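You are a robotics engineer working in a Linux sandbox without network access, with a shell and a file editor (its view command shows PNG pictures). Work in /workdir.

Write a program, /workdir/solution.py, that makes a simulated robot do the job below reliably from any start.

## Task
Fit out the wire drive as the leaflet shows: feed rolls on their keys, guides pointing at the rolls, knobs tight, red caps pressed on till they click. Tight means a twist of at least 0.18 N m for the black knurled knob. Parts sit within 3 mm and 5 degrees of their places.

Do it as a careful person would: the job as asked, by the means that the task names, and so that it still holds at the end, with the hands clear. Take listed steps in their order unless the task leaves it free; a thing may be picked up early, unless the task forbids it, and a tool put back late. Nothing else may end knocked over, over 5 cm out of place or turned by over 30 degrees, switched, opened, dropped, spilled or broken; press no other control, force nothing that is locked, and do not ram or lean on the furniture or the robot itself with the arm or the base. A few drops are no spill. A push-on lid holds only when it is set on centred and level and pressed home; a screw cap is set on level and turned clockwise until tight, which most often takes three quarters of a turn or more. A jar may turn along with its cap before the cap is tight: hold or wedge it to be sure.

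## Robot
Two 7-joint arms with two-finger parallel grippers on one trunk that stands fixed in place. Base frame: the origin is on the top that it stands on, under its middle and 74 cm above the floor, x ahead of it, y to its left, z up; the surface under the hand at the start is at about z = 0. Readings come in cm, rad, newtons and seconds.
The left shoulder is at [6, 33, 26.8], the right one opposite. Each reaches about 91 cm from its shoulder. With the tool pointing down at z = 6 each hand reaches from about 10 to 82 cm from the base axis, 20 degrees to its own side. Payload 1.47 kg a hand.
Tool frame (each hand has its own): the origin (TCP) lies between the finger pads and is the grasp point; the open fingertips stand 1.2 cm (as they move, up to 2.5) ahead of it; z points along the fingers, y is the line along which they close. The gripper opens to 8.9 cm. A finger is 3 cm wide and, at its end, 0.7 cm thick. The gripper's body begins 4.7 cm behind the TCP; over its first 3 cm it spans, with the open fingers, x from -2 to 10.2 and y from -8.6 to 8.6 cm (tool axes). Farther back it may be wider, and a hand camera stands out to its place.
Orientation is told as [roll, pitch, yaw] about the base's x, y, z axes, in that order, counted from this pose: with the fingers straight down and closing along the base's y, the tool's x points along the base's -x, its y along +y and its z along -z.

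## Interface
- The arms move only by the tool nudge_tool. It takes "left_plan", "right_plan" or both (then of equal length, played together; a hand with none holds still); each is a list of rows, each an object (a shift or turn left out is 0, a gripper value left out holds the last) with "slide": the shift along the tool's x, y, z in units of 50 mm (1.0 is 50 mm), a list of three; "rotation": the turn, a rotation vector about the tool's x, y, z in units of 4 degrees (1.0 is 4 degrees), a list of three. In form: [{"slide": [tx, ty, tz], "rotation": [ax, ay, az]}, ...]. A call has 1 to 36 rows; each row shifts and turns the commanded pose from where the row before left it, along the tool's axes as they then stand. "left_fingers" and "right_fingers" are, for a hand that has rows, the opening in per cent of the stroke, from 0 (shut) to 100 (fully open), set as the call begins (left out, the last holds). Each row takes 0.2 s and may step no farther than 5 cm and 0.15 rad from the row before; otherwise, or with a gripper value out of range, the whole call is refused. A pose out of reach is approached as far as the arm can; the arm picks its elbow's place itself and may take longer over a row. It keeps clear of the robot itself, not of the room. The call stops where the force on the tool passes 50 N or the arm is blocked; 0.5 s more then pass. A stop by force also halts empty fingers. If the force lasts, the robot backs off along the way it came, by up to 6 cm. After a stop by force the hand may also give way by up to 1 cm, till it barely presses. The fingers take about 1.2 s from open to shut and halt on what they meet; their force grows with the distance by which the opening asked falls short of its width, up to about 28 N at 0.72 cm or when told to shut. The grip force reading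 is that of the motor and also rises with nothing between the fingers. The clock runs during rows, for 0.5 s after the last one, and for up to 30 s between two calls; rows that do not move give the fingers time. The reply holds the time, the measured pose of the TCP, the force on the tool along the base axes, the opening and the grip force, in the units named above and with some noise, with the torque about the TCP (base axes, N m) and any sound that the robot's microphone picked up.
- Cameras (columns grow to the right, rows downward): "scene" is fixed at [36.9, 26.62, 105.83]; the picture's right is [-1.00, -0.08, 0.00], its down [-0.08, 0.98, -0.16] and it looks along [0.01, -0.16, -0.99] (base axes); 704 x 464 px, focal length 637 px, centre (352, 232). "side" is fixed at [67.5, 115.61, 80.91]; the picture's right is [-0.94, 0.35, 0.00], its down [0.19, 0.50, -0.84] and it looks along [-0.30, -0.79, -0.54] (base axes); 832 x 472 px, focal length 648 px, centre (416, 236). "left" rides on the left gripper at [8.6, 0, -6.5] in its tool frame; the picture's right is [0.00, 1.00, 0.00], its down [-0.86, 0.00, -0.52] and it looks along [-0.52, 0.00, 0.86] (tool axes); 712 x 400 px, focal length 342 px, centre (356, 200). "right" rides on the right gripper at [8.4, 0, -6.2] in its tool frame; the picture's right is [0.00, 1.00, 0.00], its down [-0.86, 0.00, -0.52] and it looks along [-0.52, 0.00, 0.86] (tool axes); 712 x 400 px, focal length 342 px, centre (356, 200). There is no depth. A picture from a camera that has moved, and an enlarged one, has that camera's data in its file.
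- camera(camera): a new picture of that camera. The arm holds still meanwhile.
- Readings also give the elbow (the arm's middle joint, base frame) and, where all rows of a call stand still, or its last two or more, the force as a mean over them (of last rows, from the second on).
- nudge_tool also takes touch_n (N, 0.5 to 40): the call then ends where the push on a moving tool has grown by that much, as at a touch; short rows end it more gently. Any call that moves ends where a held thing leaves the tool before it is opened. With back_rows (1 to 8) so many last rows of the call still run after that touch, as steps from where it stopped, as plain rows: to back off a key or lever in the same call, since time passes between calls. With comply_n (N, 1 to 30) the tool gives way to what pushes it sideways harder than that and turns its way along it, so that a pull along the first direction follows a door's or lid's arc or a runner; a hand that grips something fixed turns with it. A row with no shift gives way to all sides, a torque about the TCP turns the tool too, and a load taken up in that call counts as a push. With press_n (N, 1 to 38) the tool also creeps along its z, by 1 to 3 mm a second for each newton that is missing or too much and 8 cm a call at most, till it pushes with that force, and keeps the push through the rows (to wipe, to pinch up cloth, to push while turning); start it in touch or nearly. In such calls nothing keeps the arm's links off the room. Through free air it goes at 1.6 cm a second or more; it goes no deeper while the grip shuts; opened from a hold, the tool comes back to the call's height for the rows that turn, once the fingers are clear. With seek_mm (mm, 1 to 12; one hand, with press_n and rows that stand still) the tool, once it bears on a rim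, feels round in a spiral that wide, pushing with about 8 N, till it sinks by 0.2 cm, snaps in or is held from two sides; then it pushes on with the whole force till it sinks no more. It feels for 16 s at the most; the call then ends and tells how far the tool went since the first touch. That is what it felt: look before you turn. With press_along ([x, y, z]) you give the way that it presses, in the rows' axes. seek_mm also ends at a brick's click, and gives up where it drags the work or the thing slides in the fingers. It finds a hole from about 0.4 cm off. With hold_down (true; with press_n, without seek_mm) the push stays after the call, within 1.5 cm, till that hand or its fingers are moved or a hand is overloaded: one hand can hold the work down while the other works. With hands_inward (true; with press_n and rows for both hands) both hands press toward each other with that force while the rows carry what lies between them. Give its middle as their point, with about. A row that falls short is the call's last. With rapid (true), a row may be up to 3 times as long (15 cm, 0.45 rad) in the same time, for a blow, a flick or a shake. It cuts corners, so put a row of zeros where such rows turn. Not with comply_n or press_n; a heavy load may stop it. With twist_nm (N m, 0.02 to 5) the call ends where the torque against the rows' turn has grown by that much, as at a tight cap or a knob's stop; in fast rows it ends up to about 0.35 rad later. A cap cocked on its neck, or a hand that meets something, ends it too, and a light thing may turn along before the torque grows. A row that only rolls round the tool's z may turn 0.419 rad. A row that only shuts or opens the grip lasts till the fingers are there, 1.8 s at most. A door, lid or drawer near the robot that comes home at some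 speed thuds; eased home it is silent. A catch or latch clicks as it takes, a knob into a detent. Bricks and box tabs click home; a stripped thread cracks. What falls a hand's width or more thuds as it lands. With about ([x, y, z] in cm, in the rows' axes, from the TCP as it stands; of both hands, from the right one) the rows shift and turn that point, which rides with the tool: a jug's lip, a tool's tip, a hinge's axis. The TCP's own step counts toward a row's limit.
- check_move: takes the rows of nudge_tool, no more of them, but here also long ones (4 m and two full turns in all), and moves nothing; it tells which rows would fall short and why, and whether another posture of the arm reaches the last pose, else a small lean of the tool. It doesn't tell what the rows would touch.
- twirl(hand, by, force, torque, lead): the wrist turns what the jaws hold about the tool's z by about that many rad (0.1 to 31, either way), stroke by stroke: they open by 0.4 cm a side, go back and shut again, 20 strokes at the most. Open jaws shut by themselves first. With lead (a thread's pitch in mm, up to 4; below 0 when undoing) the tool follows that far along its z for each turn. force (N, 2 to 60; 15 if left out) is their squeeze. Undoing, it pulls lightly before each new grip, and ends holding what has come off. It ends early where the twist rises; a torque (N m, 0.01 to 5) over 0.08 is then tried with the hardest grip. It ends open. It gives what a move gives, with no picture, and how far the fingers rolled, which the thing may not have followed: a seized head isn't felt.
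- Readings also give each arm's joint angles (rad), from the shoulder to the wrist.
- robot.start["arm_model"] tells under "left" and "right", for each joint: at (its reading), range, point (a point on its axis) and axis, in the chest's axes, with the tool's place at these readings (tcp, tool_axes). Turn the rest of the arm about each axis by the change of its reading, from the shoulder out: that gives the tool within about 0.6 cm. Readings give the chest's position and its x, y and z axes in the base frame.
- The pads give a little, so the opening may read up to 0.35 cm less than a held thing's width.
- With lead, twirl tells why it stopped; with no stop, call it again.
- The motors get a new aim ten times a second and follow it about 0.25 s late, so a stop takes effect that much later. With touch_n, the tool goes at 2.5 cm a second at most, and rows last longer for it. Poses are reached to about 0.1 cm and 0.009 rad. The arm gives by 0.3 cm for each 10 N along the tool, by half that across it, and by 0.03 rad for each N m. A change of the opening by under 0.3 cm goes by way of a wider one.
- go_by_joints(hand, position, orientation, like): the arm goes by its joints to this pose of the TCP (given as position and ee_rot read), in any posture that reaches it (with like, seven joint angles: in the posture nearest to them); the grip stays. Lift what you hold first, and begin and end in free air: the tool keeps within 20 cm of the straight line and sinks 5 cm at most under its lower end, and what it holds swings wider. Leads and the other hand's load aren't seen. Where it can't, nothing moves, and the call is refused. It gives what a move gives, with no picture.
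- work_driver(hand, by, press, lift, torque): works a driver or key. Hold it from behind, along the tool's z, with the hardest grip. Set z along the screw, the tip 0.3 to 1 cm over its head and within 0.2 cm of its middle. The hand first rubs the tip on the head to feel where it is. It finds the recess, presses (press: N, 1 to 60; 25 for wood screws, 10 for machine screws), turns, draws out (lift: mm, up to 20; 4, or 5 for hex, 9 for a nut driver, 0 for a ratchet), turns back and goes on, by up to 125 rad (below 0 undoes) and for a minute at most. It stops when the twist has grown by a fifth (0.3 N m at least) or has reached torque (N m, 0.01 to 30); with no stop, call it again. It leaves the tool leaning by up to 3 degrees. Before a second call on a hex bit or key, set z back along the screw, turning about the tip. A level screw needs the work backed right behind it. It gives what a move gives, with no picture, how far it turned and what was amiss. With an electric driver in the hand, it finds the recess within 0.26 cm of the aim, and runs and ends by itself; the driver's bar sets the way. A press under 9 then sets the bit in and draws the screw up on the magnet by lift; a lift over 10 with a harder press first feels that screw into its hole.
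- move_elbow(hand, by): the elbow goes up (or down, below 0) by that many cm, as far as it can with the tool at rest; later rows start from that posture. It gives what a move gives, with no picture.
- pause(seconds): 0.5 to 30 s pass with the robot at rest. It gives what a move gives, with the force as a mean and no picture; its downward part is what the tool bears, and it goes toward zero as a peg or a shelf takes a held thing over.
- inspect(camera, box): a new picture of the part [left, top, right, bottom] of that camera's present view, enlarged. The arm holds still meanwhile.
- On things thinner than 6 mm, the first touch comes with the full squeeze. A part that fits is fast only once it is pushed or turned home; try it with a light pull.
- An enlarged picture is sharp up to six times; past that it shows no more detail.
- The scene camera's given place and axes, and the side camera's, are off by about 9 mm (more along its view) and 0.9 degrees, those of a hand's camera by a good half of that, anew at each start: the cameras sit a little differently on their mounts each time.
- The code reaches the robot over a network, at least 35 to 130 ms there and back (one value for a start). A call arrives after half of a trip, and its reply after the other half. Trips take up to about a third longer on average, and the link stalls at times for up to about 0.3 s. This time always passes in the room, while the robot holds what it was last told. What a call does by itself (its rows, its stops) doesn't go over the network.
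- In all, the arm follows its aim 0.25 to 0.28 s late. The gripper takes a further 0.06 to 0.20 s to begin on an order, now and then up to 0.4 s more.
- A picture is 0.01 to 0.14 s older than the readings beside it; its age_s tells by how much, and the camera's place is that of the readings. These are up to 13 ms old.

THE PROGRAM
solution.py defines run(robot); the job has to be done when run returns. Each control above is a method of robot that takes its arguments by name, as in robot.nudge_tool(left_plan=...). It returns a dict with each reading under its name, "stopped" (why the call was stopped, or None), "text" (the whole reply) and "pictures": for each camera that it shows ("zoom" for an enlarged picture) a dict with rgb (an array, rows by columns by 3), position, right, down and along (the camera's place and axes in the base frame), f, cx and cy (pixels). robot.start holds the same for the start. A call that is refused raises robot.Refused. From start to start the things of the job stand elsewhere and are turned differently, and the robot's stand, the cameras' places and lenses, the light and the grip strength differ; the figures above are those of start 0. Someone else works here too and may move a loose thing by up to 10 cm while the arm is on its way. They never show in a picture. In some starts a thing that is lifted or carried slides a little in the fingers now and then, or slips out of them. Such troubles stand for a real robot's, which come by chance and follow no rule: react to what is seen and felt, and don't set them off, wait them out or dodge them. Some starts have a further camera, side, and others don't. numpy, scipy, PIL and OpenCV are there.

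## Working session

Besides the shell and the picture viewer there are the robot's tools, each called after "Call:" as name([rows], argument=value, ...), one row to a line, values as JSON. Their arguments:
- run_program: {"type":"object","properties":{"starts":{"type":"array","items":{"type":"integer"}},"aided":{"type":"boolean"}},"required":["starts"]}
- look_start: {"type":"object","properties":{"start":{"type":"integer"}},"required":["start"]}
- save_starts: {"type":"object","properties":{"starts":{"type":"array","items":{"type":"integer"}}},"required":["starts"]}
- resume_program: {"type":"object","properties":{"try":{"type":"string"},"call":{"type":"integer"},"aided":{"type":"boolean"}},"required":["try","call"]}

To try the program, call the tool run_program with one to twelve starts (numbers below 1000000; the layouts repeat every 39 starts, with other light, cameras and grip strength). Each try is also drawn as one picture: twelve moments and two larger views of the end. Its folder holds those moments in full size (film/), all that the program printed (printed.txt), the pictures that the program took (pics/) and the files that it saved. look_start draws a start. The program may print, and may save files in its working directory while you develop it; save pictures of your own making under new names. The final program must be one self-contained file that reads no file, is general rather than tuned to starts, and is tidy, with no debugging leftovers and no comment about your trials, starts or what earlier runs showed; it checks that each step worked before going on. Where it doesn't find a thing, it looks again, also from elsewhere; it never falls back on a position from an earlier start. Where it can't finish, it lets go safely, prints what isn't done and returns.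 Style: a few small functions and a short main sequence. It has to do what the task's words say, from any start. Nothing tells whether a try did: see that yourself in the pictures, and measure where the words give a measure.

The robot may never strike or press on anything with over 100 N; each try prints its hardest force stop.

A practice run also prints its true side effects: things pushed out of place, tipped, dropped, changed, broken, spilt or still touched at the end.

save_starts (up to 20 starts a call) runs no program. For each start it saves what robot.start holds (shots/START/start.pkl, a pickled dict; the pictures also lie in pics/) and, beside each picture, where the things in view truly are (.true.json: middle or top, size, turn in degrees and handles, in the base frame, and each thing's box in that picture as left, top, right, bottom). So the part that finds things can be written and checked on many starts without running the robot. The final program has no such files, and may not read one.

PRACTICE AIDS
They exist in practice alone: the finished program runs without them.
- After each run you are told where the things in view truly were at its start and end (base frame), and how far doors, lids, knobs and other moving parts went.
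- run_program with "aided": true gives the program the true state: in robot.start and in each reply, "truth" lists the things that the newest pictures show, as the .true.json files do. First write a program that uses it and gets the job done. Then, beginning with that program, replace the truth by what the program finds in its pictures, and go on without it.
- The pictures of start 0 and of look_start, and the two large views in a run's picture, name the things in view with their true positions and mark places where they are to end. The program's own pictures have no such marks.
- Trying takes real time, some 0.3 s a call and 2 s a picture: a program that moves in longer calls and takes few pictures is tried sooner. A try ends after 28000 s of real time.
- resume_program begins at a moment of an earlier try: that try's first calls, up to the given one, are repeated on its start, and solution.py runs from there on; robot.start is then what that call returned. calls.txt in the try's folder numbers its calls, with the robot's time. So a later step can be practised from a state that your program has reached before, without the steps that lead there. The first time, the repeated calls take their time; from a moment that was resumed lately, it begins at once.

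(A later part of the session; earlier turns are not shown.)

```bash
cd /workdir; cat tmp/t11.out | tail -60; ps aux | grep t11 | head; ls src; wc -l src/*; cat build.sh
```

```text
0 25s 3 2 1 1 2 3 5t14 2 3w F4^33 F2 2
1 71s 2 5w 1 1 2 3 1 1 9t14w>1 3 3 3
3 20s 2 4 1 1 2 4 2 1 1 F5^40 F2 3
4 77s 2 3 1 2 2 4 3 1 9t30>1 8w F2 F2
2 238s 6w 5w 2 5t14 [drag][drag]16t60/30>2 5 2 1 1 4 3 2
5 131s 6t30^61 5w 4 F1 F5 F3 F1 F0 1 4 2 F2
6 52s 2 2 1 1 6t14 4 2 4w F1 4 2 F2
8 38s 2 2 4 2 2 4 3 F1^51 ? F3 F4t14 4
7 57s 2 2 1 2 2 4 3 4w 9t30>1 4 2 5t14
10 59s F4t14 F2 F1 4 2 4 2 2 1 4 3 2
11 67s 2 2 1 1 1 3 2 2 10t14w>1 3 2 5
9 138s F1 F1 F2 2 [drag]11>13t60/30W 5 3 2 4w 3 3 2
12 66s 3 3 2 2 7 4 2 F1^43 5w 8w 3 5t14
14 101s F1 F1[there is no clear way]F1 F1 4 2 3 2 4w 7t14>1 3 2 F2
13 187s F6t30 F5^33 F1 F2 F4t14 6t14 7t30 6W F10t30>F1 F4 3 6w
16 30s 3 6t30 2 6t30 3 4 2 2 1 F5^33 3 3
15 80s 2 6w 1 2 2 4 3 2 10t14w>1 8 3 5w
17 56s F6t30 F4t14 F1 F1^60 F4t14 4 2 2 1 F4 3 3
18 74s 2 5w 2 [drag]4 2 4 3 F1 F7t14>F7t14>F2^37 11t60 2 5
19 76s 8t45 5t14 2 1 3 4 2 7t14>1 11w>1 8w^65 4 2
20 52s F1 F4t14^60 F1 F1 F2 4 2 2 1 F5 F2 F4t14
21 108s 2 3 2 2 2 4 3 F1 4w 4 5t14 7w
22 110s 6t30 6wW^33 3 2 4 5t14 4W 4w 9t30>3W 5 3 5t14
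23 44s 6t30 8t14w 2 2 3 4 2 4w 1 F5 3 3
24 64s F4t14 5w 2 5t14 2 4 2 1 7t14>1 4 3 2
26 50s 2 F1 F1 2 2 7 3 2 5w 4 3 F5t14
25 98s 2 7wW 3 3 3 4 5W 4w 11t60>3W F4 F3 F3
27 45s F2 F1^50 F1 F1 F2 F3 2 2 7t14>1 3 2 2
agent     5935  0.0  0.0   7696  3244 ?        S    00:45   0:00 timeout 1500 python3 tmp/t11.py
agent     5982  0.0  0.0   4320  2640 ?        S    01:05   0:00 grep t11
a_geometry.py
b_arm.py
c_plan.py
d_shapes.py
e_vision.py
f_things.py
g_bench.py
h_find.py
i_grasp.py
j_work.py
  123 src/a_geometry.py
  219 src/b_arm.py
   67 src/c_plan.py
   65 src/d_shapes.py
  159 src/e_vision.py
  109 src/f_things.py
  247 src/g_bench.py
  133 src/h_find.py
  161 src/i_grasp.py
  303 src/j_work.py
 1586 total
#!/bin/bash
# usage: build.sh [extra files]  -> solution.py
cd /workdir; cat src/[a-y]_*.py "$@" > solution.py; python3 -m py_compile solution.py && wc -l solution.py
```

```bash
cd /workdir; cat src/a_geometry.py src/b_arm.py src/c_plan.py
```

```text
"""Fit out the wire drive: feed rolls, pressure rolls, guides, knobs, bridge, caps.

Lengths are in cm, angles in rad, and poses are 4 x 4 matrices in the robot's base frame.
"""
from collections import Counter
from copy import copy
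from dataclasses import dataclass
from functools import cached_property
from itertools import product, zip_longest

import cv2
import numpy as np
from numpy import pi
from numpy.linalg import inv, norm
from scipy import ndimage
from scipy.spatial.transform import Rotation


class Failed(Exception):
    """A step did not work."""


# ---------------------------------------------------------------- geometry

def pose(x=0.0, y=0.0, z=0.0, rx=0.0, ry=0.0, rz=0.0):
    """A shift, and a turn about the fixed x, y and z axes in that order."""
    T = np.eye(4)
    T[:3, :3] = Rotation.from_euler("xyz", [rx, ry, rz]).as_matrix()
    T[:3, 3] = x, y, z
    return T


def apply(T, points):
    return np.asarray(points, float) @ T[:3, :3].T + T[:3, 3]


def turn_of(T):
    return Rotation.from_matrix(T[..., :3, :3]).as_rotvec()


def yaw_of(T):
    return np.arctan2(T[1, 0], T[0, 0])


def apart(A, B):
    return norm(A[:3, 3] - B[:3, 3])


def unit(vectors):
    return vectors / (norm(vectors, axis=-1, keepdims=True) + 1e-12)


def grid(*ranges):
    return np.array(list(product(*ranges)), float)


def span(half, step):
    return np.arange(-round(half / step), round(half / step) + 1) * step


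def wrap(angle):
    return (angle + pi) % (2 * pi) - pi


def circle(count):
    return np.arange(count) * 2 * pi / count


def box(T, x, y, z, rounding=0.0):
    """A solid that spans the given ranges in frame T, with its upright edges rounded."""
    low, high = np.array([x, y, z], float).T
    return inv(T @ pose(*(low + high) / 2)), (high - low) / 2, rounding


def post(T, radius, z):
    return box(T, (-radius, radius), (-radius, radius), z, radius)


def placed(solids, T):
    return [(own @ inv(T), half, rounding) for own, half, rounding in solids]


def distance(solids, points, far=9.0):
    """Distance of each point from the nearest solid: below 0 inside it, and far at the most."""
    flat = np.ascontiguousarray(points.reshape(-1, 3).T, np.float32)
    nearest, low, high = np.full(flat.shape[1], far, np.float32), flat.min(1), flat.max(1)
    for T, half, rounding in solids:
        if (np.abs(apply(T, (low + high) / 2)) - np.abs(T[:3, :3]) @ (high - low) / 2 < half + far).all():
            x, y, z = (np.abs(np.float32(T[:3, :3]) @ flat + np.float32(T[:3, 3:]))
                       - np.float32(half - [rounding, rounding, 0])[:, None])
            r = np.sqrt(x.clip(0) ** 2 + y.clip(0) ** 2) + np.minimum(np.maximum(x, y), 0) - np.float32(rounding)
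            outside = np.sqrt(r.clip(0) ** 2 + z.clip(0) ** 2)
            nearest = np.minimum(nearest, outside + np.minimum(np.maximum(r, z), 0))
    return nearest.reshape(points.shape[:-1])


def riding(poses, balls):
    """The middles of the balls (x, y, z, radius) when they ride on each of the poses."""
    return balls[:, :3] @ poses[..., :3, :3].swapaxes(-1, -2) + poses[..., None, :3, 3]


def gap(solids, poses, balls):
    """For each pose, the clearance of the balls that ride on it."""
    return (distance(solids, riding(poses, balls), balls[:, 3].max() + 3) - balls[:, 3]).min(-1)


def hidden(solids, eye, points):
    """Which of the points lie in or behind a solid, seen from the eye."""
    behind = np.zeros(points.shape[:-1], bool)
    for T, half, rounding in solids:
        start, half = apply(T, eye), half - [0.15 * rounding, 0.15 * rounding, 0]
        way = apply(T, points) - start + 1e-9
        a, b = (-half - start) / way, (half - start) / way
        behind |= np.maximum(np.minimum(a, b).max(-1), 0) < np.minimum(np.maximum(a, b).min(-1), 1)
    return behind


def beads(a, b, radius, spacing):
    """Balls in a row from a to b."""
    count = 1 + int(np.ceil(norm(np.subtract(a, b)) / spacing))
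    return np.c_[np.linspace(a, b, count), np.full(count, radius)]


# ---------------------------------------------------------------- the robot

ORIGIN = np.eye(4)
DOWN = pose(ry=pi)
STROKE = 8.9
# The right arm stretched upward, from its foot: link, two ends and radius. The left is its mirror image.
LINKS = [(2, (0, 7.5, 26.8), (0, 7.5, 39), 4.8), (2, (0, 0, 40), (0, 0, 47), 5),
         (3, (0, 0, 47), (5.3, 0, 56), 5), (4, (5.3, -9, 56), (-2.5, -9, 67), 4.5),
         (5, (-2.5, 0, 68), (-2.5, 0, 77), 4.5), (5, (-2.5, -6.5, 84), (-2.5, -5.5, 90.4), 3.8),
         (6, (-2.5, 0, 90.4), (-10.1, 0, 90.4), 4.2), (6, (-10.1, 0, 87), (-10.1, 0, 99), 4.2)]
TRUNK = [post(ORIGIN, 5.05, (0, 5)), post(pose(-1), 4.9, (5, 11)),
         box(ORIGIN, (-12, 6), (-3.2, 3.2), (9, 11.5), 1), post(pose(-1, 0, 11, ry=-0.233), 2.2, (0, 120))]
# Starting values for joints 3, 5 and 6: the plain posture, then those that reach near the arm's own foot.
POSTURES = [(0, 0, 1.1)] + [(s * a, s * b, c) for s in (1, -1) for a, b, c in
                            ((0.8, 0.3, 1.1), (1.3, 1.2, 1.2), (0, 1.6, 0.3), (0.3, 2.6, -0.9), (-0.5, 2.4, -0.9))]
FOLDED = -0.6, 0, 1.3, 0, 2.5  # joints 2 to 6 with the hand drawn in above the arm's foot


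def fingertip(opening):
    """How far the fingertips stand ahead of the TCP."""
    return np.sqrt(5.5 ** 2 - (opening / 2 - 0.9) ** 2) - 2.99


def finger_balls(opening):
    """Points on the outside of both fingers."""
    rows = [beads((-half, opening / 2 + out, fingertip(opening) - back),
                  (half, opening / 2 + out, fingertip(opening) - back), 0, 0.5 if back == 0 else 1)
            for back, out, half in ((0, 0, 1.5), (0, 0.7, 1.5), (1, 0.7, 1.5), (1, 1.2, 0.9), (2, 0, 1.5),
                                    (2, 0.7, 1.5), (2.4, 1.2, 0.9), (3.8, 0, 1.5), (3.8, 0.7, 1.5),
                                    (3.8, 2.0, 1.1), (5, 3.3, 1.1), (6.1, 4.1, 1.1))]
    side = np.vstack(rows)
    return np.vstack([side, side * [1, -1, 1, 1]])


def finger_solids(opening):
    """The fingers as they stand in a hand camera's view."""
    return [box(pose(0, 0, fingertip(opening), rz=turn) @ pose(y=opening / 2), x, y, z) for turn in (0, pi)
            for x, y, z in (((-1.6, 1.6), (0.06, 0.8), (-4, 0.1)), ((-1, 1), (0.7, 1.4), (-4, -1.1)),
                            ((-1.6, 1.6), (0.1, 2.4), (-8, -3.2)), ((-1.6, 1.6), (2, 4.5), (-8, -4.4)))]


def body_balls():
    """The gripper's body with its knuckles, motor box and camera."""
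    return np.vstack([beads((0, -4, -6.7), (0, 4, -6.7), 2.1, 1.4), beads((0, -6, -7), (0, 6, -7), 1.5, 12),
                      beads((0, -3, -9.5), (0, 3, -9.5), 3, 2), beads((0, -2, -13), (0, 2, -13), 3.9, 2),
                      beads((-4, -1.5, -9.5), (-4, 1.5, -9.5), 1.8, 1.5), beads((3, 0, -12), (9, 0, -8), 1, 1.5),
                      beads((9.2, 0, -7.3), (9.2, 0, -7.3), 2.5, 1)])


BODY = body_balls()


class Arm:
    """One arm: its kinematics and shape, and the calls that move it."""

    def __init__(self, robot, name):
        self.robot, self.name, self.reply = robot, name, robot.start
        model, chest = robot.start["arm_model"][name], np.array(robot.start["chest position"])
        self.limits = np.array(model["range"]).T + [[0.07], [-0.07]]
        self.limits[:, 3], self.limits[1, 5] = (0.4, 2.92), 2.6  # the elbow and the wrist keep off their far ends
        self.axes, self.points = np.array(model["axis"]), model["point"] + chest
        self.at, self.tcp = np.array(model["at"]), np.eye(4)
        self.tcp[:3, :3], self.tcp[:3, 3] = np.transpose(model["tool_axes"]), model["tcp"] + chest
        self.foot, self.side = pose(*self.points[0, :2]), np.sign(self.axes[0, 2])
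        self.aim, self.heard, self.parked, self.shunned = self.tool, "", None, []
        upright = self.frames(np.zeros(7))
        self.links = [(7, np.c_[apply(self.tcp, BODY[:, :3]), BODY[:, 3]])]
        for link, a, b, radius in LINKS:
            ends = apply(inv(upright[link]) @ self.foot, np.array([a, b]) * [1, self.side, 1])
            self.links.append((link, beads(*ends, radius, 4)))
        self.column = [post(self.foot, 6.4, (0, 1.2)), post(self.foot, 5.2, (0, 32)),
                       box(self.foot, (-9.5, 0), (-2.5, 2.5), (0, 5))]

    def frames(self, q):
        """How each link has moved from the model's posture, for joint angles q (..., 7)."""
        T = np.broadcast_to(ORIGIN, q.shape[:-1] + (4, 4))
        frames = [T]
        for i, (axis, point) in enumerate(zip(self.axes, self.points)):
            K = np.zeros((4, 4))
            K[:3, :3] = np.cross(np.eye(3), axis / norm(axis))
            K[:3, 3] = -K[:3, :3] @ point
            angle = (q[..., i] - self.at[i])[..., None, None]
            T = T @ (ORIGIN + np.sin(angle) * K + (1 - np.cos(angle)) * K @ K)
            frames.append(T)
        return frames

    def forward(self, q):
        return self.frames(q)[7] @ self.tcp

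    def inverse(self, goals, q, steps=14):
        """Joint angles near q for each of the goals, and whether they reach it."""
        q = np.array(np.broadcast_to(q, (len(goals), 7)), float)
        for _ in range(steps):
            frames = np.stack(self.frames(q), 1)
            T = frames[:, 7] @ self.tcp
            error = np.c_[goals[:, :3, 3] - T[:, :3, 3], 20 * turn_of(goals @ inv(T))]
            axes = np.einsum("nkij,kj->nki", frames[:, :7, :3, :3], self.axes)
            points = np.einsum("nkij,kj->nki", frames[:, :7, :3, :3], self.points) + frames[:, :7, :3, 3]
            J = np.concatenate([np.cross(axes, T[:, None, :3, 3] - points), 20 * axes], 2)
            J[:, :6] *= np.where((q <= self.limits[0]) | (q >= self.limits[1]), 0.1, 1)[:, :6, None]
            step = (J @ np.linalg.solve(J.swapaxes(1, 2) @ J + 0.1 * np.eye(6), error[..., None]))[..., 0]
            q += step / np.maximum(1, np.abs(step).max(1, keepdims=True) / 0.5)
            q[:, :6] = np.clip(q[:, :6], *self.limits[:, :6])
        return q, norm(error, axis=1) < 0.05

    def solve(self, goals, postures):
        """Joint angles for each of the goals in its kind of posture, and whether they reach it."""
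        wrist = (goals @ [0, 0, -24.7, 1])[:, :3] - self.foot[:3, 3]
        reach = np.clip((norm(wrist[:, :2], axis=1) - 30) / 40, 0, 1)
        q = np.tile([0, -0.5, 0, 2.7, 0, 0, 0], (len(goals), 1))
        q[:, [2, 4, 5]] = postures
        q += np.outer(reach, [0, 1.2, 0, -1.6, 0, 0.3, 0])
        offset = self.forward(q)[:, :2, 3] - self.foot[:2, 3]
        q[:, 0] = self.side * wrap(np.arctan2(wrist[:, 1], wrist[:, 0]) - np.arctan2(offset[:, 1], offset[:, 0]))
        twist = inv(self.forward(q)) @ goals
        q[:, 6] = self.side * np.arctan2(twist[:, 1, 0] - twist[:, 0, 1], twist[:, 0, 0] + twist[:, 1, 1])
        q, reached = self.inverse(goals, q, 18)
        q[:, 6] = wrap(q[:, 6])
        return q, reached & (np.abs(q[:, 6]) < self.limits[1, 6] - 0.15)

    def link_gap(self, solids, q):
        """Clearance of the links from the solids, and of the wrist and hand from the arm's own first links."""
        frames = self.frames(q)
        points = np.concatenate([riding(frames[link], balls) for link, balls in self.links], -2)
        link, radius = np.array([(link, ball[3]) for link, balls in self.links for ball in balls]).T
        spans = norm(points[..., link < 3, None, :] - points[..., None, link > 5, :], axis=-1)
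        return np.min([(distance(solids, points[..., link < 7, :]) - radius[link < 7]).min(-1),
                       (distance(self.column, points[..., link > 4, :]) - radius[link > 4] - 1.8).min(-1),
                       (spans - radius[link < 3, None] - radius[link > 5]).min((-1, -2))], 0)

    def solids(self):
        """The arm where it waits, as an obstacle for the other one."""
        q = self.q if self.parked is None else self.parked
        frames = self.frames(q)
        groups = [(frames[link], balls) for link, balls in self.links[1:]]
        groups.append((self.forward(q), np.array([[0, 0, -1, 5], [0, 0, -8, 7], [9, 0, -7, 3.0]])))
        return self.column + [post(pose(*apply(T, ball[:3])), ball[3], (-ball[3], ball[3]))
                              for T, balls in groups for ball in balls[::max(1, len(balls) // 2)]]

    def read(self, what):
        return np.array(self.reply[f"{self.name}_{what}"])

    @property
    def q(self):
        return self.read("joint angles")

    @property
    def tool(self):
        return pose(*self.read("position"), *self.read("ee_rot")) @ DOWN

    @property
    def opening(self):
        return float(self.read("width"))

    def call(self, control, aim=None, **arguments):
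        """Run a control, and keep track of the commanded pose; returns why it stopped early, if it did."""
        try:
            self.reply = getattr(self.robot, control)(**arguments)
        except self.robot.Refused as refusal:
            raise Failed(f"{control} was refused: {refusal}")
        self.heard += str(self.reply.get("heard") or "")
        arrived = aim is not None and not self.reply["stopped"] and apart(aim, self.tool) < 0.25
        self.aim = aim if arrived else self.tool
        return self.reply["stopped"]

    def nudge(self, rows, aim=None, **options):
        return self.call("nudge_tool", aim, **{f"{self.name}_plan": rows}, **options)

    def glide(self, goal, step=2.0, **options):
        """Go straight to the goal, by so much in each row, and come to rest."""
        change = inv(self.aim) @ goal
        shift, turn = change[:3, 3], turn_of(change)
        count = int(np.clip(np.ceil(max(norm(shift), 16 * norm(turn)) / step), 1, 34))
        rows = [{"slide": Rotation.from_rotvec(-turn * i / count).apply(shift / count / 5).tolist(),
                 "rotation": (np.degrees(turn / count) / 4).tolist()} for i in range(count)]
        return self.nudge(rows + [{}], goal, **options)

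    def move(self, goal, step=2.0, **options):
        """Glide through free air; a second glide makes up for the arm's give where it comes from pressing."""
        for _ in range(2):
            stopped = self.glide(goal, step, **options)
            if stopped:
                break
            if apart(self.tool, goal) < 0.5:
                return
        raise Failed(f"the {self.name} hand did not arrive ({stopped or 'out of reach'})")

    @property
    def down(self):
        """Straight down, in the tool's axes."""
        return (-self.tool[2, :3]).tolist()

    def rest(self):
        self.nudge([{}], self.aim)

    def grip(self, opening):
        self.nudge([{}], self.aim, **{f"{self.name}_fingers": min(100.0, 100 * opening / STROKE)})

    def swing(self, goal):
        """Go to the joint angles, in short pieces that keep to the checked way; False if the posture strays."""
        stops = np.linspace(self.q, goal, 2 + int(np.abs(goal - self.q)[:6].max() / 0.9))
        return all(self.hop(start, end) for start, end in zip(stops, stops[1:]))

    def hop(self, start, end):
        """One piece of a swing; where it is refused it is halved, and a short one is glided."""
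        T = self.forward(end)
        try:
            self.call("go_by_joints", T, hand=self.name, position=T[:3, 3].tolist(), like=end.tolist(),
                      orientation=Rotation.from_matrix((T @ DOWN)[:3, :3]).as_euler("xyz").tolist())
        except Failed:
            note("halving", start, end, T)
            if np.abs(end - start).max() > 0.15:
                return self.hop(start, (start + end) / 2) and self.hop((start + end) / 2, end)
            self.move(T, touch_n=15)
        if self.reply["stopped"]:
            raise Failed(f"the {self.name} arm did not arrive ({self.reply['stopped']})")
        return np.abs(self.q - end).max() < 0.6


# ---------------------------------------------------------------- ways through the room

def hand_balls(opening, load=None):
    """The whole hand in the tool's frame, with what it carries."""
    return np.vstack([finger_balls(opening), BODY] + ([] if load is None else [load]))


def postures_for(arm, solids, goals, hovers):
    """For each goal, the cost and the angles of the best posture at its hover pose that also reaches the goal."""
    count, kinds = len(goals), len(POSTURES)
    q, reached = arm.solve(np.repeat(goals, kinds, 0), np.tile(POSTURES, (count, 1)))
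    above, reached_above = arm.inverse(np.repeat(hovers, kinds, 0), q, 8)
    both = np.stack([q, above], 1)
    slack = np.minimum(both - arm.limits[0], arm.limits[1] - both).min((1, 2))
    good = reached & reached_above & (slack > 0.03) & (np.abs(q - above).max(1) < 0.9)
    cost = np.full(len(q), np.inf)
    if good.any():
        room = arm.link_gap(solids, both[good]).min(1)
        cost[good] = (np.where(room < 0.3, np.inf, 0.3 * np.maximum(0, 3 - room))
                      + 3 * np.maximum(0, 0.3 - slack[good]) + 0.2 * np.abs(q[good, 2]) + 1.5 * (q[good, 5] < 0)
                      + np.abs(above[good] - arm.q) @ [0.05, 0.05, 0.1, 0.05, 0.15, 0.05, 0.04]
                      + sum(4 * (np.abs(above[good] - failed).max(1) < 0.5) for failed in arm.shunned))
    best = cost.reshape(count, kinds).argmin(1) + kinds * np.arange(count)
    return cost[best], above[best]


def route(arm, start, goal, solids, hand):
    """Joint angles to pass on a way to the goal that is clear for the arm and the hand's balls; grown from both ends."""
    ends, chance = np.array([start, goal]), np.random.default_rng(0)

    def room(q):
        return np.minimum(arm.link_gap(solids, q) + 1, gap(solids + arm.column, arm.forward(q), hand))

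    def clear(a, b):
        q = np.linspace(a, b, 3 + int(np.abs(b - a) @ [14, 14, 10, 10, 6, 6, 3]))
        needed = np.minimum(2.5, at_ends - 0.15 + 3 * norm(q[:, None] - ends, axis=2)).min(1)
        return all((room(q[i::3]) >= needed[i::3]).all() for i in (1, 0, 2))

    def step(q, attempt):
        T = arm.forward(q)
        if attempt < 6:
            return arm.inverse((pose(z=max(3, 19 + attempt // 2 * 7 - T[2, 3])) @ T)[None], q)[0][0]
        if attempt < 8:
            return np.array([q[0], *FOLDED, q[6]])
        if attempt % 4 < 2:
            return arm.inverse((pose(*chance.normal((0, 0, 6), 9)) @ T)[None], q)[0][0]
        return q + chance.normal(0, [0.6, 0.3, 0.4, 0.3, 0.4, 0.4, 0.8])

    def shortened(way):
        far = next(i for i in range(len(way) - 1, 0, -1) if i == 1 or clear(way[0], way[i]))
        return [way[far]] + (shortened(way[far:]) if far < len(way) - 1 else [])

    at_ends, trees = room(ends), [[[q]] for q in ends]
    if clear(*ends):
        return [goal]
    for attempt in range(500):
        tree, other = trees[attempt % 2], trees[1 - attempt % 2]
        branch = tree[-1 if attempt < 8 else chance.integers(len(tree))]
        q = step(branch[-1], attempt).clip(*arm.limits)
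        if (arm.forward(q)[2, 2:] < (0.2, 70)).all() and clear(branch[-1], q):
            tree.append(branch + [q])
            meeting = min(other, key=lambda way: norm(way[-1] - q) + chance.random() * (attempt > 7) - 0.3 * len(way))
            if clear(q, meeting[-1]):
                return shortened((tree[-1] + meeting[::-1])[::1 - 2 * (attempt % 2)])
    raise Failed(f"there is no clear way for the {arm.name} arm")
```

```bash
cd /workdir; cat src/d_shapes.py src/e_vision.py src/f_things.py
```

```text
# ---------------------------------------------------------------- shapes

RED, GREEN, YELLOW, DARK, GREY, TABLE = range(6)


def lathe(profile, T=ORIGIN, count=24):
    """Rings about the z axis, one for each (radius, height) of the profile."""
    radius, z = np.array(profile, float).T[:, :, None]
    radius, angle = radius / np.cos(pi / count), circle(count) + pi / count
    return apply(T, np.stack([radius * np.cos(angle), radius * np.sin(angle), z + 0 * angle], -1))


def brick(x, y, z, T=ORIGIN):
    return apply(T, lathe([(0, z[0]), (1, z[0]), (1, z[1]), (0, z[1])], count=4) * [x, y, 1])


def hole(x, y, T, count=24):
    """The rim of a hole that goes down from T, with these half widths."""
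    return apply(T, lathe([(1.01, 0.002), (1, 0.002), (1, -0.1)], count=count) * [x, y, 1])


class Shape:
    """Surfaces given as rings and their tones, with points along their edges and on their faces."""

    def __init__(self, *surfaces, spacing=0.25):
        quads, tones, edges = [], [], []
        for rings, tone in surfaces:
            after = np.roll(rings, -1, 1)
            face = len(quads) + np.arange(rings[1:, :, 0].size).reshape(len(rings) - 1, -1)
            quads += list(np.stack([rings[:-1], after[:-1], after[1:], rings[1:]], 2).reshape(-1, 4, 3))
            tones += list(np.repeat(np.broadcast_to(tone, len(face)), face.shape[1]))
            for a, b, one, other in ((rings[1:-1], after[1:-1], face[:-1], face[1:]),
                                     (rings[:-1], rings[1:], np.roll(face, 1, 1), face)):
                edges += zip(a.reshape(-1, 3), b.reshape(-1, 3), one.ravel(), other.ravel())
        self.quads, tones = np.array(quads), np.array(tones)
        areas = np.cross(self.quads[:, 2] - self.quads[:, 0], self.quads[:, 3] - self.quads[:, 1])
        self.normals, areas = unit(areas), norm(areas, axis=1)
        self.inward = np.cross(self.normals[:, None], np.roll(self.quads, -1, 1) - self.quads)
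        rows = [(a + (b - a) * (i + 0.5) / count, unit(b - a), (one, other)) for a, b, one, other in edges
                for count in [int(norm(b - a) / spacing + 0.8)] for i in range(count)]
        self.points, self.tangents, self.sides = (np.array(column) for column in zip(*rows))
        one, other = self.sides.T
        self.sharp = ((self.normals[one] * self.normals[other]).sum(1) < 0.75) | (tones[one] != tones[other])
        chance = np.random.default_rng(0)
        self.faces = chance.choice(len(areas), 200, p=areas / areas.sum())
        self.spots = np.einsum("nk,nki->ni", chance.dirichlet([2] * 4, 200), self.quads[self.faces])
        self.tones = tones[self.faces]

    def seen(self, T, eye, blockers=()):
        """Which edge points and which face points the eye sees when the shape stands at T."""
        own_eye = apply(inv(T), eye)
        height = ((own_eye - self.quads[:, 0]) * self.normals).sum(1)
        front = height > 0
        one, other = front[self.sides].T
        seen = np.r_[(one != other) | (one & self.sharp), front[self.faces]]
        points = np.vstack([self.points, self.spots])[seen]
        rays = own_eye - points
        share = 1 - height[front] / (rays @ self.normals[front].T + 1e-12)
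        i, k = np.nonzero((share * norm(rays, axis=1)[:, None] > 0.03) & (share < 1))
        hits, k = points[i] + share[i, k, None] * rays[i], np.flatnonzero(front)[k]
        inside = (np.einsum("nki,nki->nk", hits[:, None] - self.quads[k], self.inward[k]) >= -1e-9).all(1)
        seen[seen] = ~(np.isin(np.arange(len(points)), i[inside]) | hidden(blockers, eye, apply(T, points)))
        return seen[:len(self.points)], seen[len(self.points):]


# ---------------------------------------------------------------- pictures

class View:
    """A picture in logarithmic colours, with its camera's pose and lens, the table's colour and what is in the way."""

    def __init__(self, shade, T, f, centre, table=None, blockers=()):
        self.shade, self.T, self.f, self.centre, self.table, self.blockers = shade, T, f, centre, table, list(blockers)
        self.eye, self.size = T[:3, 3], np.array(shade.shape[1::-1])

    @staticmethod
    def of(picture, T=None, blockers=()):
        if T is None:
            T = pose(*picture["position"])
            T[:3, :3] = Rotation.from_matrix(np.transpose([picture[k] for k in ("right", "down", "along")])).as_matrix()
        centre = np.array([picture["cx"], picture["cy"]]) - 0.5
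        return View(np.log(np.float32(picture["rgb"]) + 8), T, picture["f"], centre, None, blockers)

    def project(self, points):
        q = (points - self.eye) @ self.T[:3, :3]
        return q[..., :2] / np.maximum(q[..., 2:], 0.1) * self.f + self.centre

    def onto(self, pixels, z):
        """Where the rays through the pixels meet the level z."""
        rays = (pixels - self.centre) / self.f @ self.T[:3, :2].T + self.T[:3, 2]
        return self.eye + rays * (z - self.eye[2]) / np.minimum(rays[..., 2:], -1e-3)

    def scale(self, point):
        """Pixels for each cm at the point."""
        return self.f / max((point - self.eye) @ self.T[:3, 2], 1)

    def shows(self, points):
        pixels = self.project(points)
        return ((pixels > 3) & (pixels < self.size - 4)).all(-1)

    def pixels(self):
        return np.stack(np.meshgrid(*map(np.arange, self.size)), -1)

    def blocked(self, solids, z):
        """For each pixel, whether a solid hides the level z."""
        coarse = hidden(solids + self.blockers, self.eye, self.onto(self.pixels()[1::4, 1::4], z))
        return cv2.resize(np.float32(coarse), self.size.tolist()) > 0.1

    def at(self, pixels):
        return cv2.remap(self.shade, np.float32(pixels), None, cv2.INTER_LINEAR, borderMode=cv2.BORDER_REPLICATE)

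    def patch(self, point, half, scale):
        """The part of the picture round the point, at so many pixels for each cm."""
        zoom, size = scale / self.scale(point), int(2 * half * scale)
        shift = size / 2 - zoom * self.project(point)
        shade = cv2.GaussianBlur(self.shade, (0, 0), 0.4 / zoom) if zoom < 0.8 else self.shade
        shade = cv2.warpAffine(shade, np.c_[zoom * np.eye(2), shift], (size, size), borderMode=cv2.BORDER_REPLICATE)
        return View(shade, self.T, self.f * zoom, self.centre * zoom + shift, self.table, self.blockers)

    @cached_property
    def tones(self):
        """How far each pixel is red, green, yellow, dark, grey or like the table."""
        r, g, b = np.moveaxis(cv2.GaussianBlur(self.shade, (0, 0), 1) - np.float32(self.table), -1, 0)
        red, green, yellow, dark, blue = np.clip([(r - g - 0.3 - 0.4 * np.maximum(g - b, 0)) / 0.2, (g - r - 0.28) / 0.2,
                                                  (g - b - 0.15) / 0.2, (-np.maximum(r, g) - 0.5) / 0.3,
                                                  (b - r - 0.04) / 0.07], 0, 1)
        plain = 1 - np.maximum.reduce([red, green, yellow])
        return np.array([red, green, yellow * np.clip((r - g + 0.1) / 0.1, 0, 1) * (1 - red), dark * plain,
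                         blue * plain * (1 - dark), (1 - blue) * plain * (1 - dark)])

    @cached_property
    def edges(self):
        """How near each pixel is to an edge, for eight directions."""
        smooth = cv2.GaussianBlur(self.shade, (0, 0), 0.7)
        du, dv = cv2.Sobel(smooth, -1, 1, 0) / 8, cv2.Sobel(smooth, -1, 0, 1) / 8
        total, layers = norm(np.hypot(du, dv), axis=-1) + 1e-6, []
        for angle in circle(8) / 2:
            across = norm(du * np.float32(np.cos(angle)) + dv * np.float32(np.sin(angle)), axis=-1)
            layers.append(cv2.GaussianBlur(across / (across + 0.04) * (across / total) ** 4, (0, 0), 0.8))
        return np.array(layers)


def outline(view, shape, T, edges):
    """The chosen edge points of the shape at T, and the directions across these edges in the picture."""
    points = apply(T, shape.points[edges])
    along = unit(view.project(points + 0.01 * shape.tangents[edges] @ T[:3, :3].T) - view.project(points))
    return points, along[:, ::-1] * [1, -1]


def match(view, shape, poses, shifts, blockers=(), tone_weight=0.0):
    """Try each pose at each shift; the best one and its score."""
    def score(layers, which, points):
        u, v = np.moveaxis(np.clip(view.project(points + shifts[:, None]) + 0.5, 0, view.size - 1).astype(int), -1, 0)
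        return layers[which, v, u].sum(1) / (len(points) + 2)

    best = poses[0], 0.0
    for T in poses:
        edges, faces = shape.seen(T, view.eye, [*blockers, *view.blockers])
        points, across = outline(view, shape, T, edges)
        directions = np.round(np.arctan2(across[:, 1], across[:, 0]) * 8 / pi).astype(int) % 8
        scores = (1 - tone_weight) * score(view.edges, directions, points)
        if tone_weight:
            scores += tone_weight * score(view.tones, shape.tones[faces], apply(T, shape.spots[faces]))
        if scores.max() > best[1]:
            best = pose(*shifts[scores.argmax()]) @ T, scores.max()
    return best


def settle(errors, spread, tolerance, rounds=4):
    """The values, each within about its spread of zero, that bring most of the errors within the tolerance."""
    x = np.zeros(len(spread))
    for _ in range(rounds):
        e = errors(x * spread)
        J = np.transpose([errors((x + 1e-4 * step) * spread) - e for step in np.eye(len(x))]) / 1e-4
        weighted = J.T * 40 / len(e) / (tolerance ** 2 + e ** 2)
        x -= np.linalg.solve(weighted @ J + np.eye(len(x)), weighted @ e + x)
    return x * spread


@dataclass
class Fit:
    """A shape's pose, the share of its edges that the picture bears out, and where it shows them."""
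    pose: np.ndarray
    support: float = 0.0
    count: int = 0
    points: np.ndarray = None
    pixels: np.ndarray = None
    across: np.ndarray = None

    def errors(self, view, T):
        """How far the edges of the shape at T lie from those in the picture, in cm."""
        return ((view.project(apply(T, self.points)) - self.pixels) * self.across).sum(1) / view.scale(self.pose[:3, 3])


def refine(view, shape, start, spread, blockers=(), axes=ORIGIN, reaches=(0.25, 0.15, 0.08, 0.06)):
    """Draw the shape's edges onto the picture's, moving it by about spread (x, y, z, rx, ry, rz in the axes)."""
    frame = axes.copy()
    frame[:3, 3] = apply(start, shape.spots.mean(0))
    scale, fit = view.scale(frame[:3, 3]), Fit(start)

    def moved(x):
        return frame @ pose(*x) @ inv(frame) @ start

    for reach in reaches:
        edges = shape.seen(fit.pose, view.eye, [*blockers, *view.blockers])[0] & view.shows(apply(fit.pose, shape.points))
        if edges.sum() < 12:
            return Fit(start)
        points, across = outline(view, shape, fit.pose, edges)
        steps = span(max(reach * scale, 1.5) + 2, 0.5)
        lines = view.project(points)[:, None] + steps[:, None] * across[:, None]
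        slope = 2 * norm(ndimage.gaussian_filter1d(view.at(lines), max(1.6, scale / 30), axis=1, order=1), axis=2)
        left, middle, right = slope[:, 2:-4], slope[:, 3:-3], slope[:, 4:-2]
        peaks = (middle > left) & (middle >= right) & (middle > 0.025 / max(1, scale / 40))
        k = (peaks * np.sqrt(middle) * np.exp(-(steps[3:-3] / steps[-3]) ** 2)).argmax(1)
        i = np.flatnonzero(peaks[np.arange(len(k)), k])
        if len(i) < 10:
            return Fit(start)
        a, b, c = left[i, k[i]], middle[i, k[i]], right[i, k[i]]
        pixels = lines[i, k[i] + 3] + (0.25 * (a - c) / (a - 2 * b + c))[:, None] * across[i]
        fit = Fit(fit.pose, 0, edges.sum(), shape.points[edges][i], pixels, across[i])
        fit.pose = moved(settle(lambda x: fit.errors(view, moved(x)), np.array(spread), reach / 3))
        fit.support = (np.abs(fit.errors(view, fit.pose)) < 0.04 + 0.5 / scale).sum() / edges.sum()
    return fit


# ---------------------------------------------------------------- the drive and its parts
# The drive's frame lies on its plate, with x from IN to OUT and y toward the motor.

PLATE = 7.8
TIGHT = 0.26  # N m on a knob, of which 0.18 are needed
TABLE_TOP = box(ORIGIN, (-200, 200), (-200, 200), (-50, 0))
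SHAFTS = [pose(x, -1.9) for x in (-3.4, 3.4)]
AXLES = [pose(x, 1.9) for x in (-3.4, 3.4)]
SOCKETS = [pose(x) for x in (-7.8, 0, 7.8)]
DRIVE = Shape(*[(hole(0.75, 0.555, T @ pose(z=-0.07), 4), DARK) for T in SOCKETS],
              *[(lathe([(0, 0), (r, 0), (r, 0.2), (r - 0.02, 0.25), (r - 0.07, 0.27), (0, 0.27)], T), DARK)
                for r, posts in ((1.19, SHAFTS), (0.99, AXLES)) for T in posts], spacing=0.18)
RACK = pose(20, 7, -PLATE)
LEAN = pose(rx=-0.52)
# The leaflet's drawings: how far across and up the sheet, and how dark.
DRAWINGS = [(-15.3, 22.3, 2), (-5.2, 21.3, 1), (4.8, 21.3, 1), (15, 21.3, 1), (-15.3, 12.3, 1), (-5.2, 12.3, 1),
            (4.8, 10.5, 0.7), (-10, 4.3, 2), (10, 3, 2)]


def pins(drive):
    return ([post(drive @ T, 0.5, (0.3, 3.25)) for T in AXLES] + [post(drive @ T, 0.7, (0.3, 1.45)) for T in SHAFTS]
            + [post(drive @ T, 0.3, (1.45, 2.6)) for T in SHAFTS])


@dataclass(eq=False)
class Kind:
    """A kind of part. Its frame lies in the middle of its foot, and x points to its nose or keyway."""
    name: str
    shape: Shape
    solids: list
    rests: list  # how it can lie on the table, upright first
    pinches: list  # where the pads may close along y, and the width there
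    spins: int  # how many equal pinches there are round its z axis
    twins: int  # how many turns about its z axis fit the drive equally

    @property
    def size(self):
        """How far it stands out from its middle."""
        return norm(self.shape.points - Part(self, ORIGIN).middle, axis=1).max()

    def balls(self, T):
        """Points on its surface when it stands at T."""
        return np.pad(apply(T, self.shape.spots[::2]), ((0, 0), (0, 1)))


@dataclass(eq=False)
class Part:
    kind: Kind
    pose: np.ndarray
    quality: float = 1.0  # 0 for one that is in doubt

    @property
    def middle(self):
        return apply(self.pose, inv(self.kind.solids[0][0])[:3, 3])

    @property
    def upright(self):
        return self.pose[2, 2] > 0.9

    def solids(self):
        return placed(self.kind.solids, self.pose)


def round_kind(name, tones, radius, height, pinch, profile, twins=24):
    rests = [ORIGIN, pose(0, height / 2, radius, rx=pi / 2)] + [pose(z=height, rx=pi)] * (height > radius)
    return Kind(name, Shape((lathe(profile), tones)), [post(ORIGIN, radius, (0, height))], rests,
                [(pose(z=pinch), 2 * radius)], 24, twins)


def roll(name, tones, bore, twins):
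    profile = [(bore, 0), (1.08, 0), (1.79, 0), (1.79, 1.19), (1.08, 1.19), (bore, 1.19), (bore, 0)]
    return round_kind(name, tones, 1.8, 1.2, 0.75, profile, twins)


def guide(name, tone, *profiles, twins=1):
    """A block on its peg, with a nose or funnel ahead and behind."""
    ends = [(profile, pose(z=1.88, ry=side * pi / 2)) for profile, side in zip(profiles, (1, -1))]
    shape = Shape((brick(0.7, 0.5, (0, 1)), tone), (brick(0.99, 0.69, (1.01, 3.59)), tone),
                  *[(lathe(profile, T, 12), tone) for profile, T in ends])
    solids = [box(ORIGIN, (-1, 1), (-0.7, 0.7), (0, 3.6))] + [post(T, p[0][0] + 0.1, (1, p[-1][1])) for p, T in ends]
    rests = [ORIGIN, pose(0, 1.8, 0.7, rx=pi / 2), pose(0, -1.8, 0.7, rx=-pi / 2), pose(z=3.6, rx=pi)]
    pinches = [(pose(z=2.0), 1.4), (pose(z=3.1), 1.4), (pose(z=3.1, rz=pi / 2), 2.0),
               (pose(z=1.8, rx=pi / 2), 3.6), (pose(z=1.8, rx=-pi / 2), 3.6)]
    return Kind(name, shape, solids, rests, pinches, 2, twins)


NOSE = [(0.4, 1), (0.4, 2.1), (0.16, 3), (0, 3)]
SHORT_NOSE = [(0.4, 1), (0.4, 1.3), (0.16, 2.2), (0, 2.2)]
FUNNEL = [(0.4, 1), (0.68, 2.2), (0, 2.2)]
FEED_ROLL = roll("feed roll", GREY, 0.76, 1)
PRESSURE_ROLL = roll("pressure roll", [YELLOW, DARK, DARK, DARK, YELLOW, YELLOW], 0.56, 24)
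INLET = guide("green guide", GREEN, NOSE, FUNNEL)
MIDDLE = guide("white guide", GREY, SHORT_NOSE, SHORT_NOSE, twins=2)
OUTLET = guide("brass guide", YELLOW, NOSE)
KNOB = round_kind("knob", DARK, 1.3, 2.6, 1.85,
                  [(0, 0), (0.98, 0), (0.98, 1.1), (1.25, 1.1), (1.25, 2.4), (1.13, 2.6), (0, 2.6)])
CAP = round_kind("cap", RED, 0.9, 1.5, 0.8, [(0, 0), (0.9, 0), (0.9, 1.28), (0.7, 1.5), (0, 1.5)])
BRIDGE = Kind("bridge",
              Shape((brick(4.59, 0.89, (0, 1)), YELLOW), *[(hole(0.54, 0.54, pose(x, 0, 1)), DARK) for x in (-3.4, 3.4)]),
              [box(ORIGIN, (-4.6, 4.6), (-0.9, 0.9), (0, 1))], [ORIGIN, pose(0, 0.5, 0.9, rx=pi / 2)],
              [(pose(x, 0, 0.7), 1.8) for x in (0, 2.75, -2.75)], 2, 2)
KINDS = [FEED_ROLL, PRESSURE_ROLL, INLET, MIDDLE, OUTLET, KNOB, BRIDGE, CAP]
# The leaflet's steps: each part, and where its foot comes to rest in the drive's frame.
JOB = ([(FEED_ROLL, T @ pose(z=0.28)) for T in SHAFTS] + [(PRESSURE_ROLL, T @ pose(z=0.28)) for T in AXLES]
       + [(INLET, SOCKETS[0] @ pose(z=-1)), (MIDDLE, SOCKETS[1] @ pose(z=-1)), (OUTLET, SOCKETS[2] @ pose(z=-1, rz=pi))]
       + [(KNOB, T @ pose(z=1.48)) for T in SHAFTS] + [(BRIDGE, pose(0, 1.9, 1.48))]
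       + [(CAP, T @ pose(z=2.48)) for T in AXLES])
```

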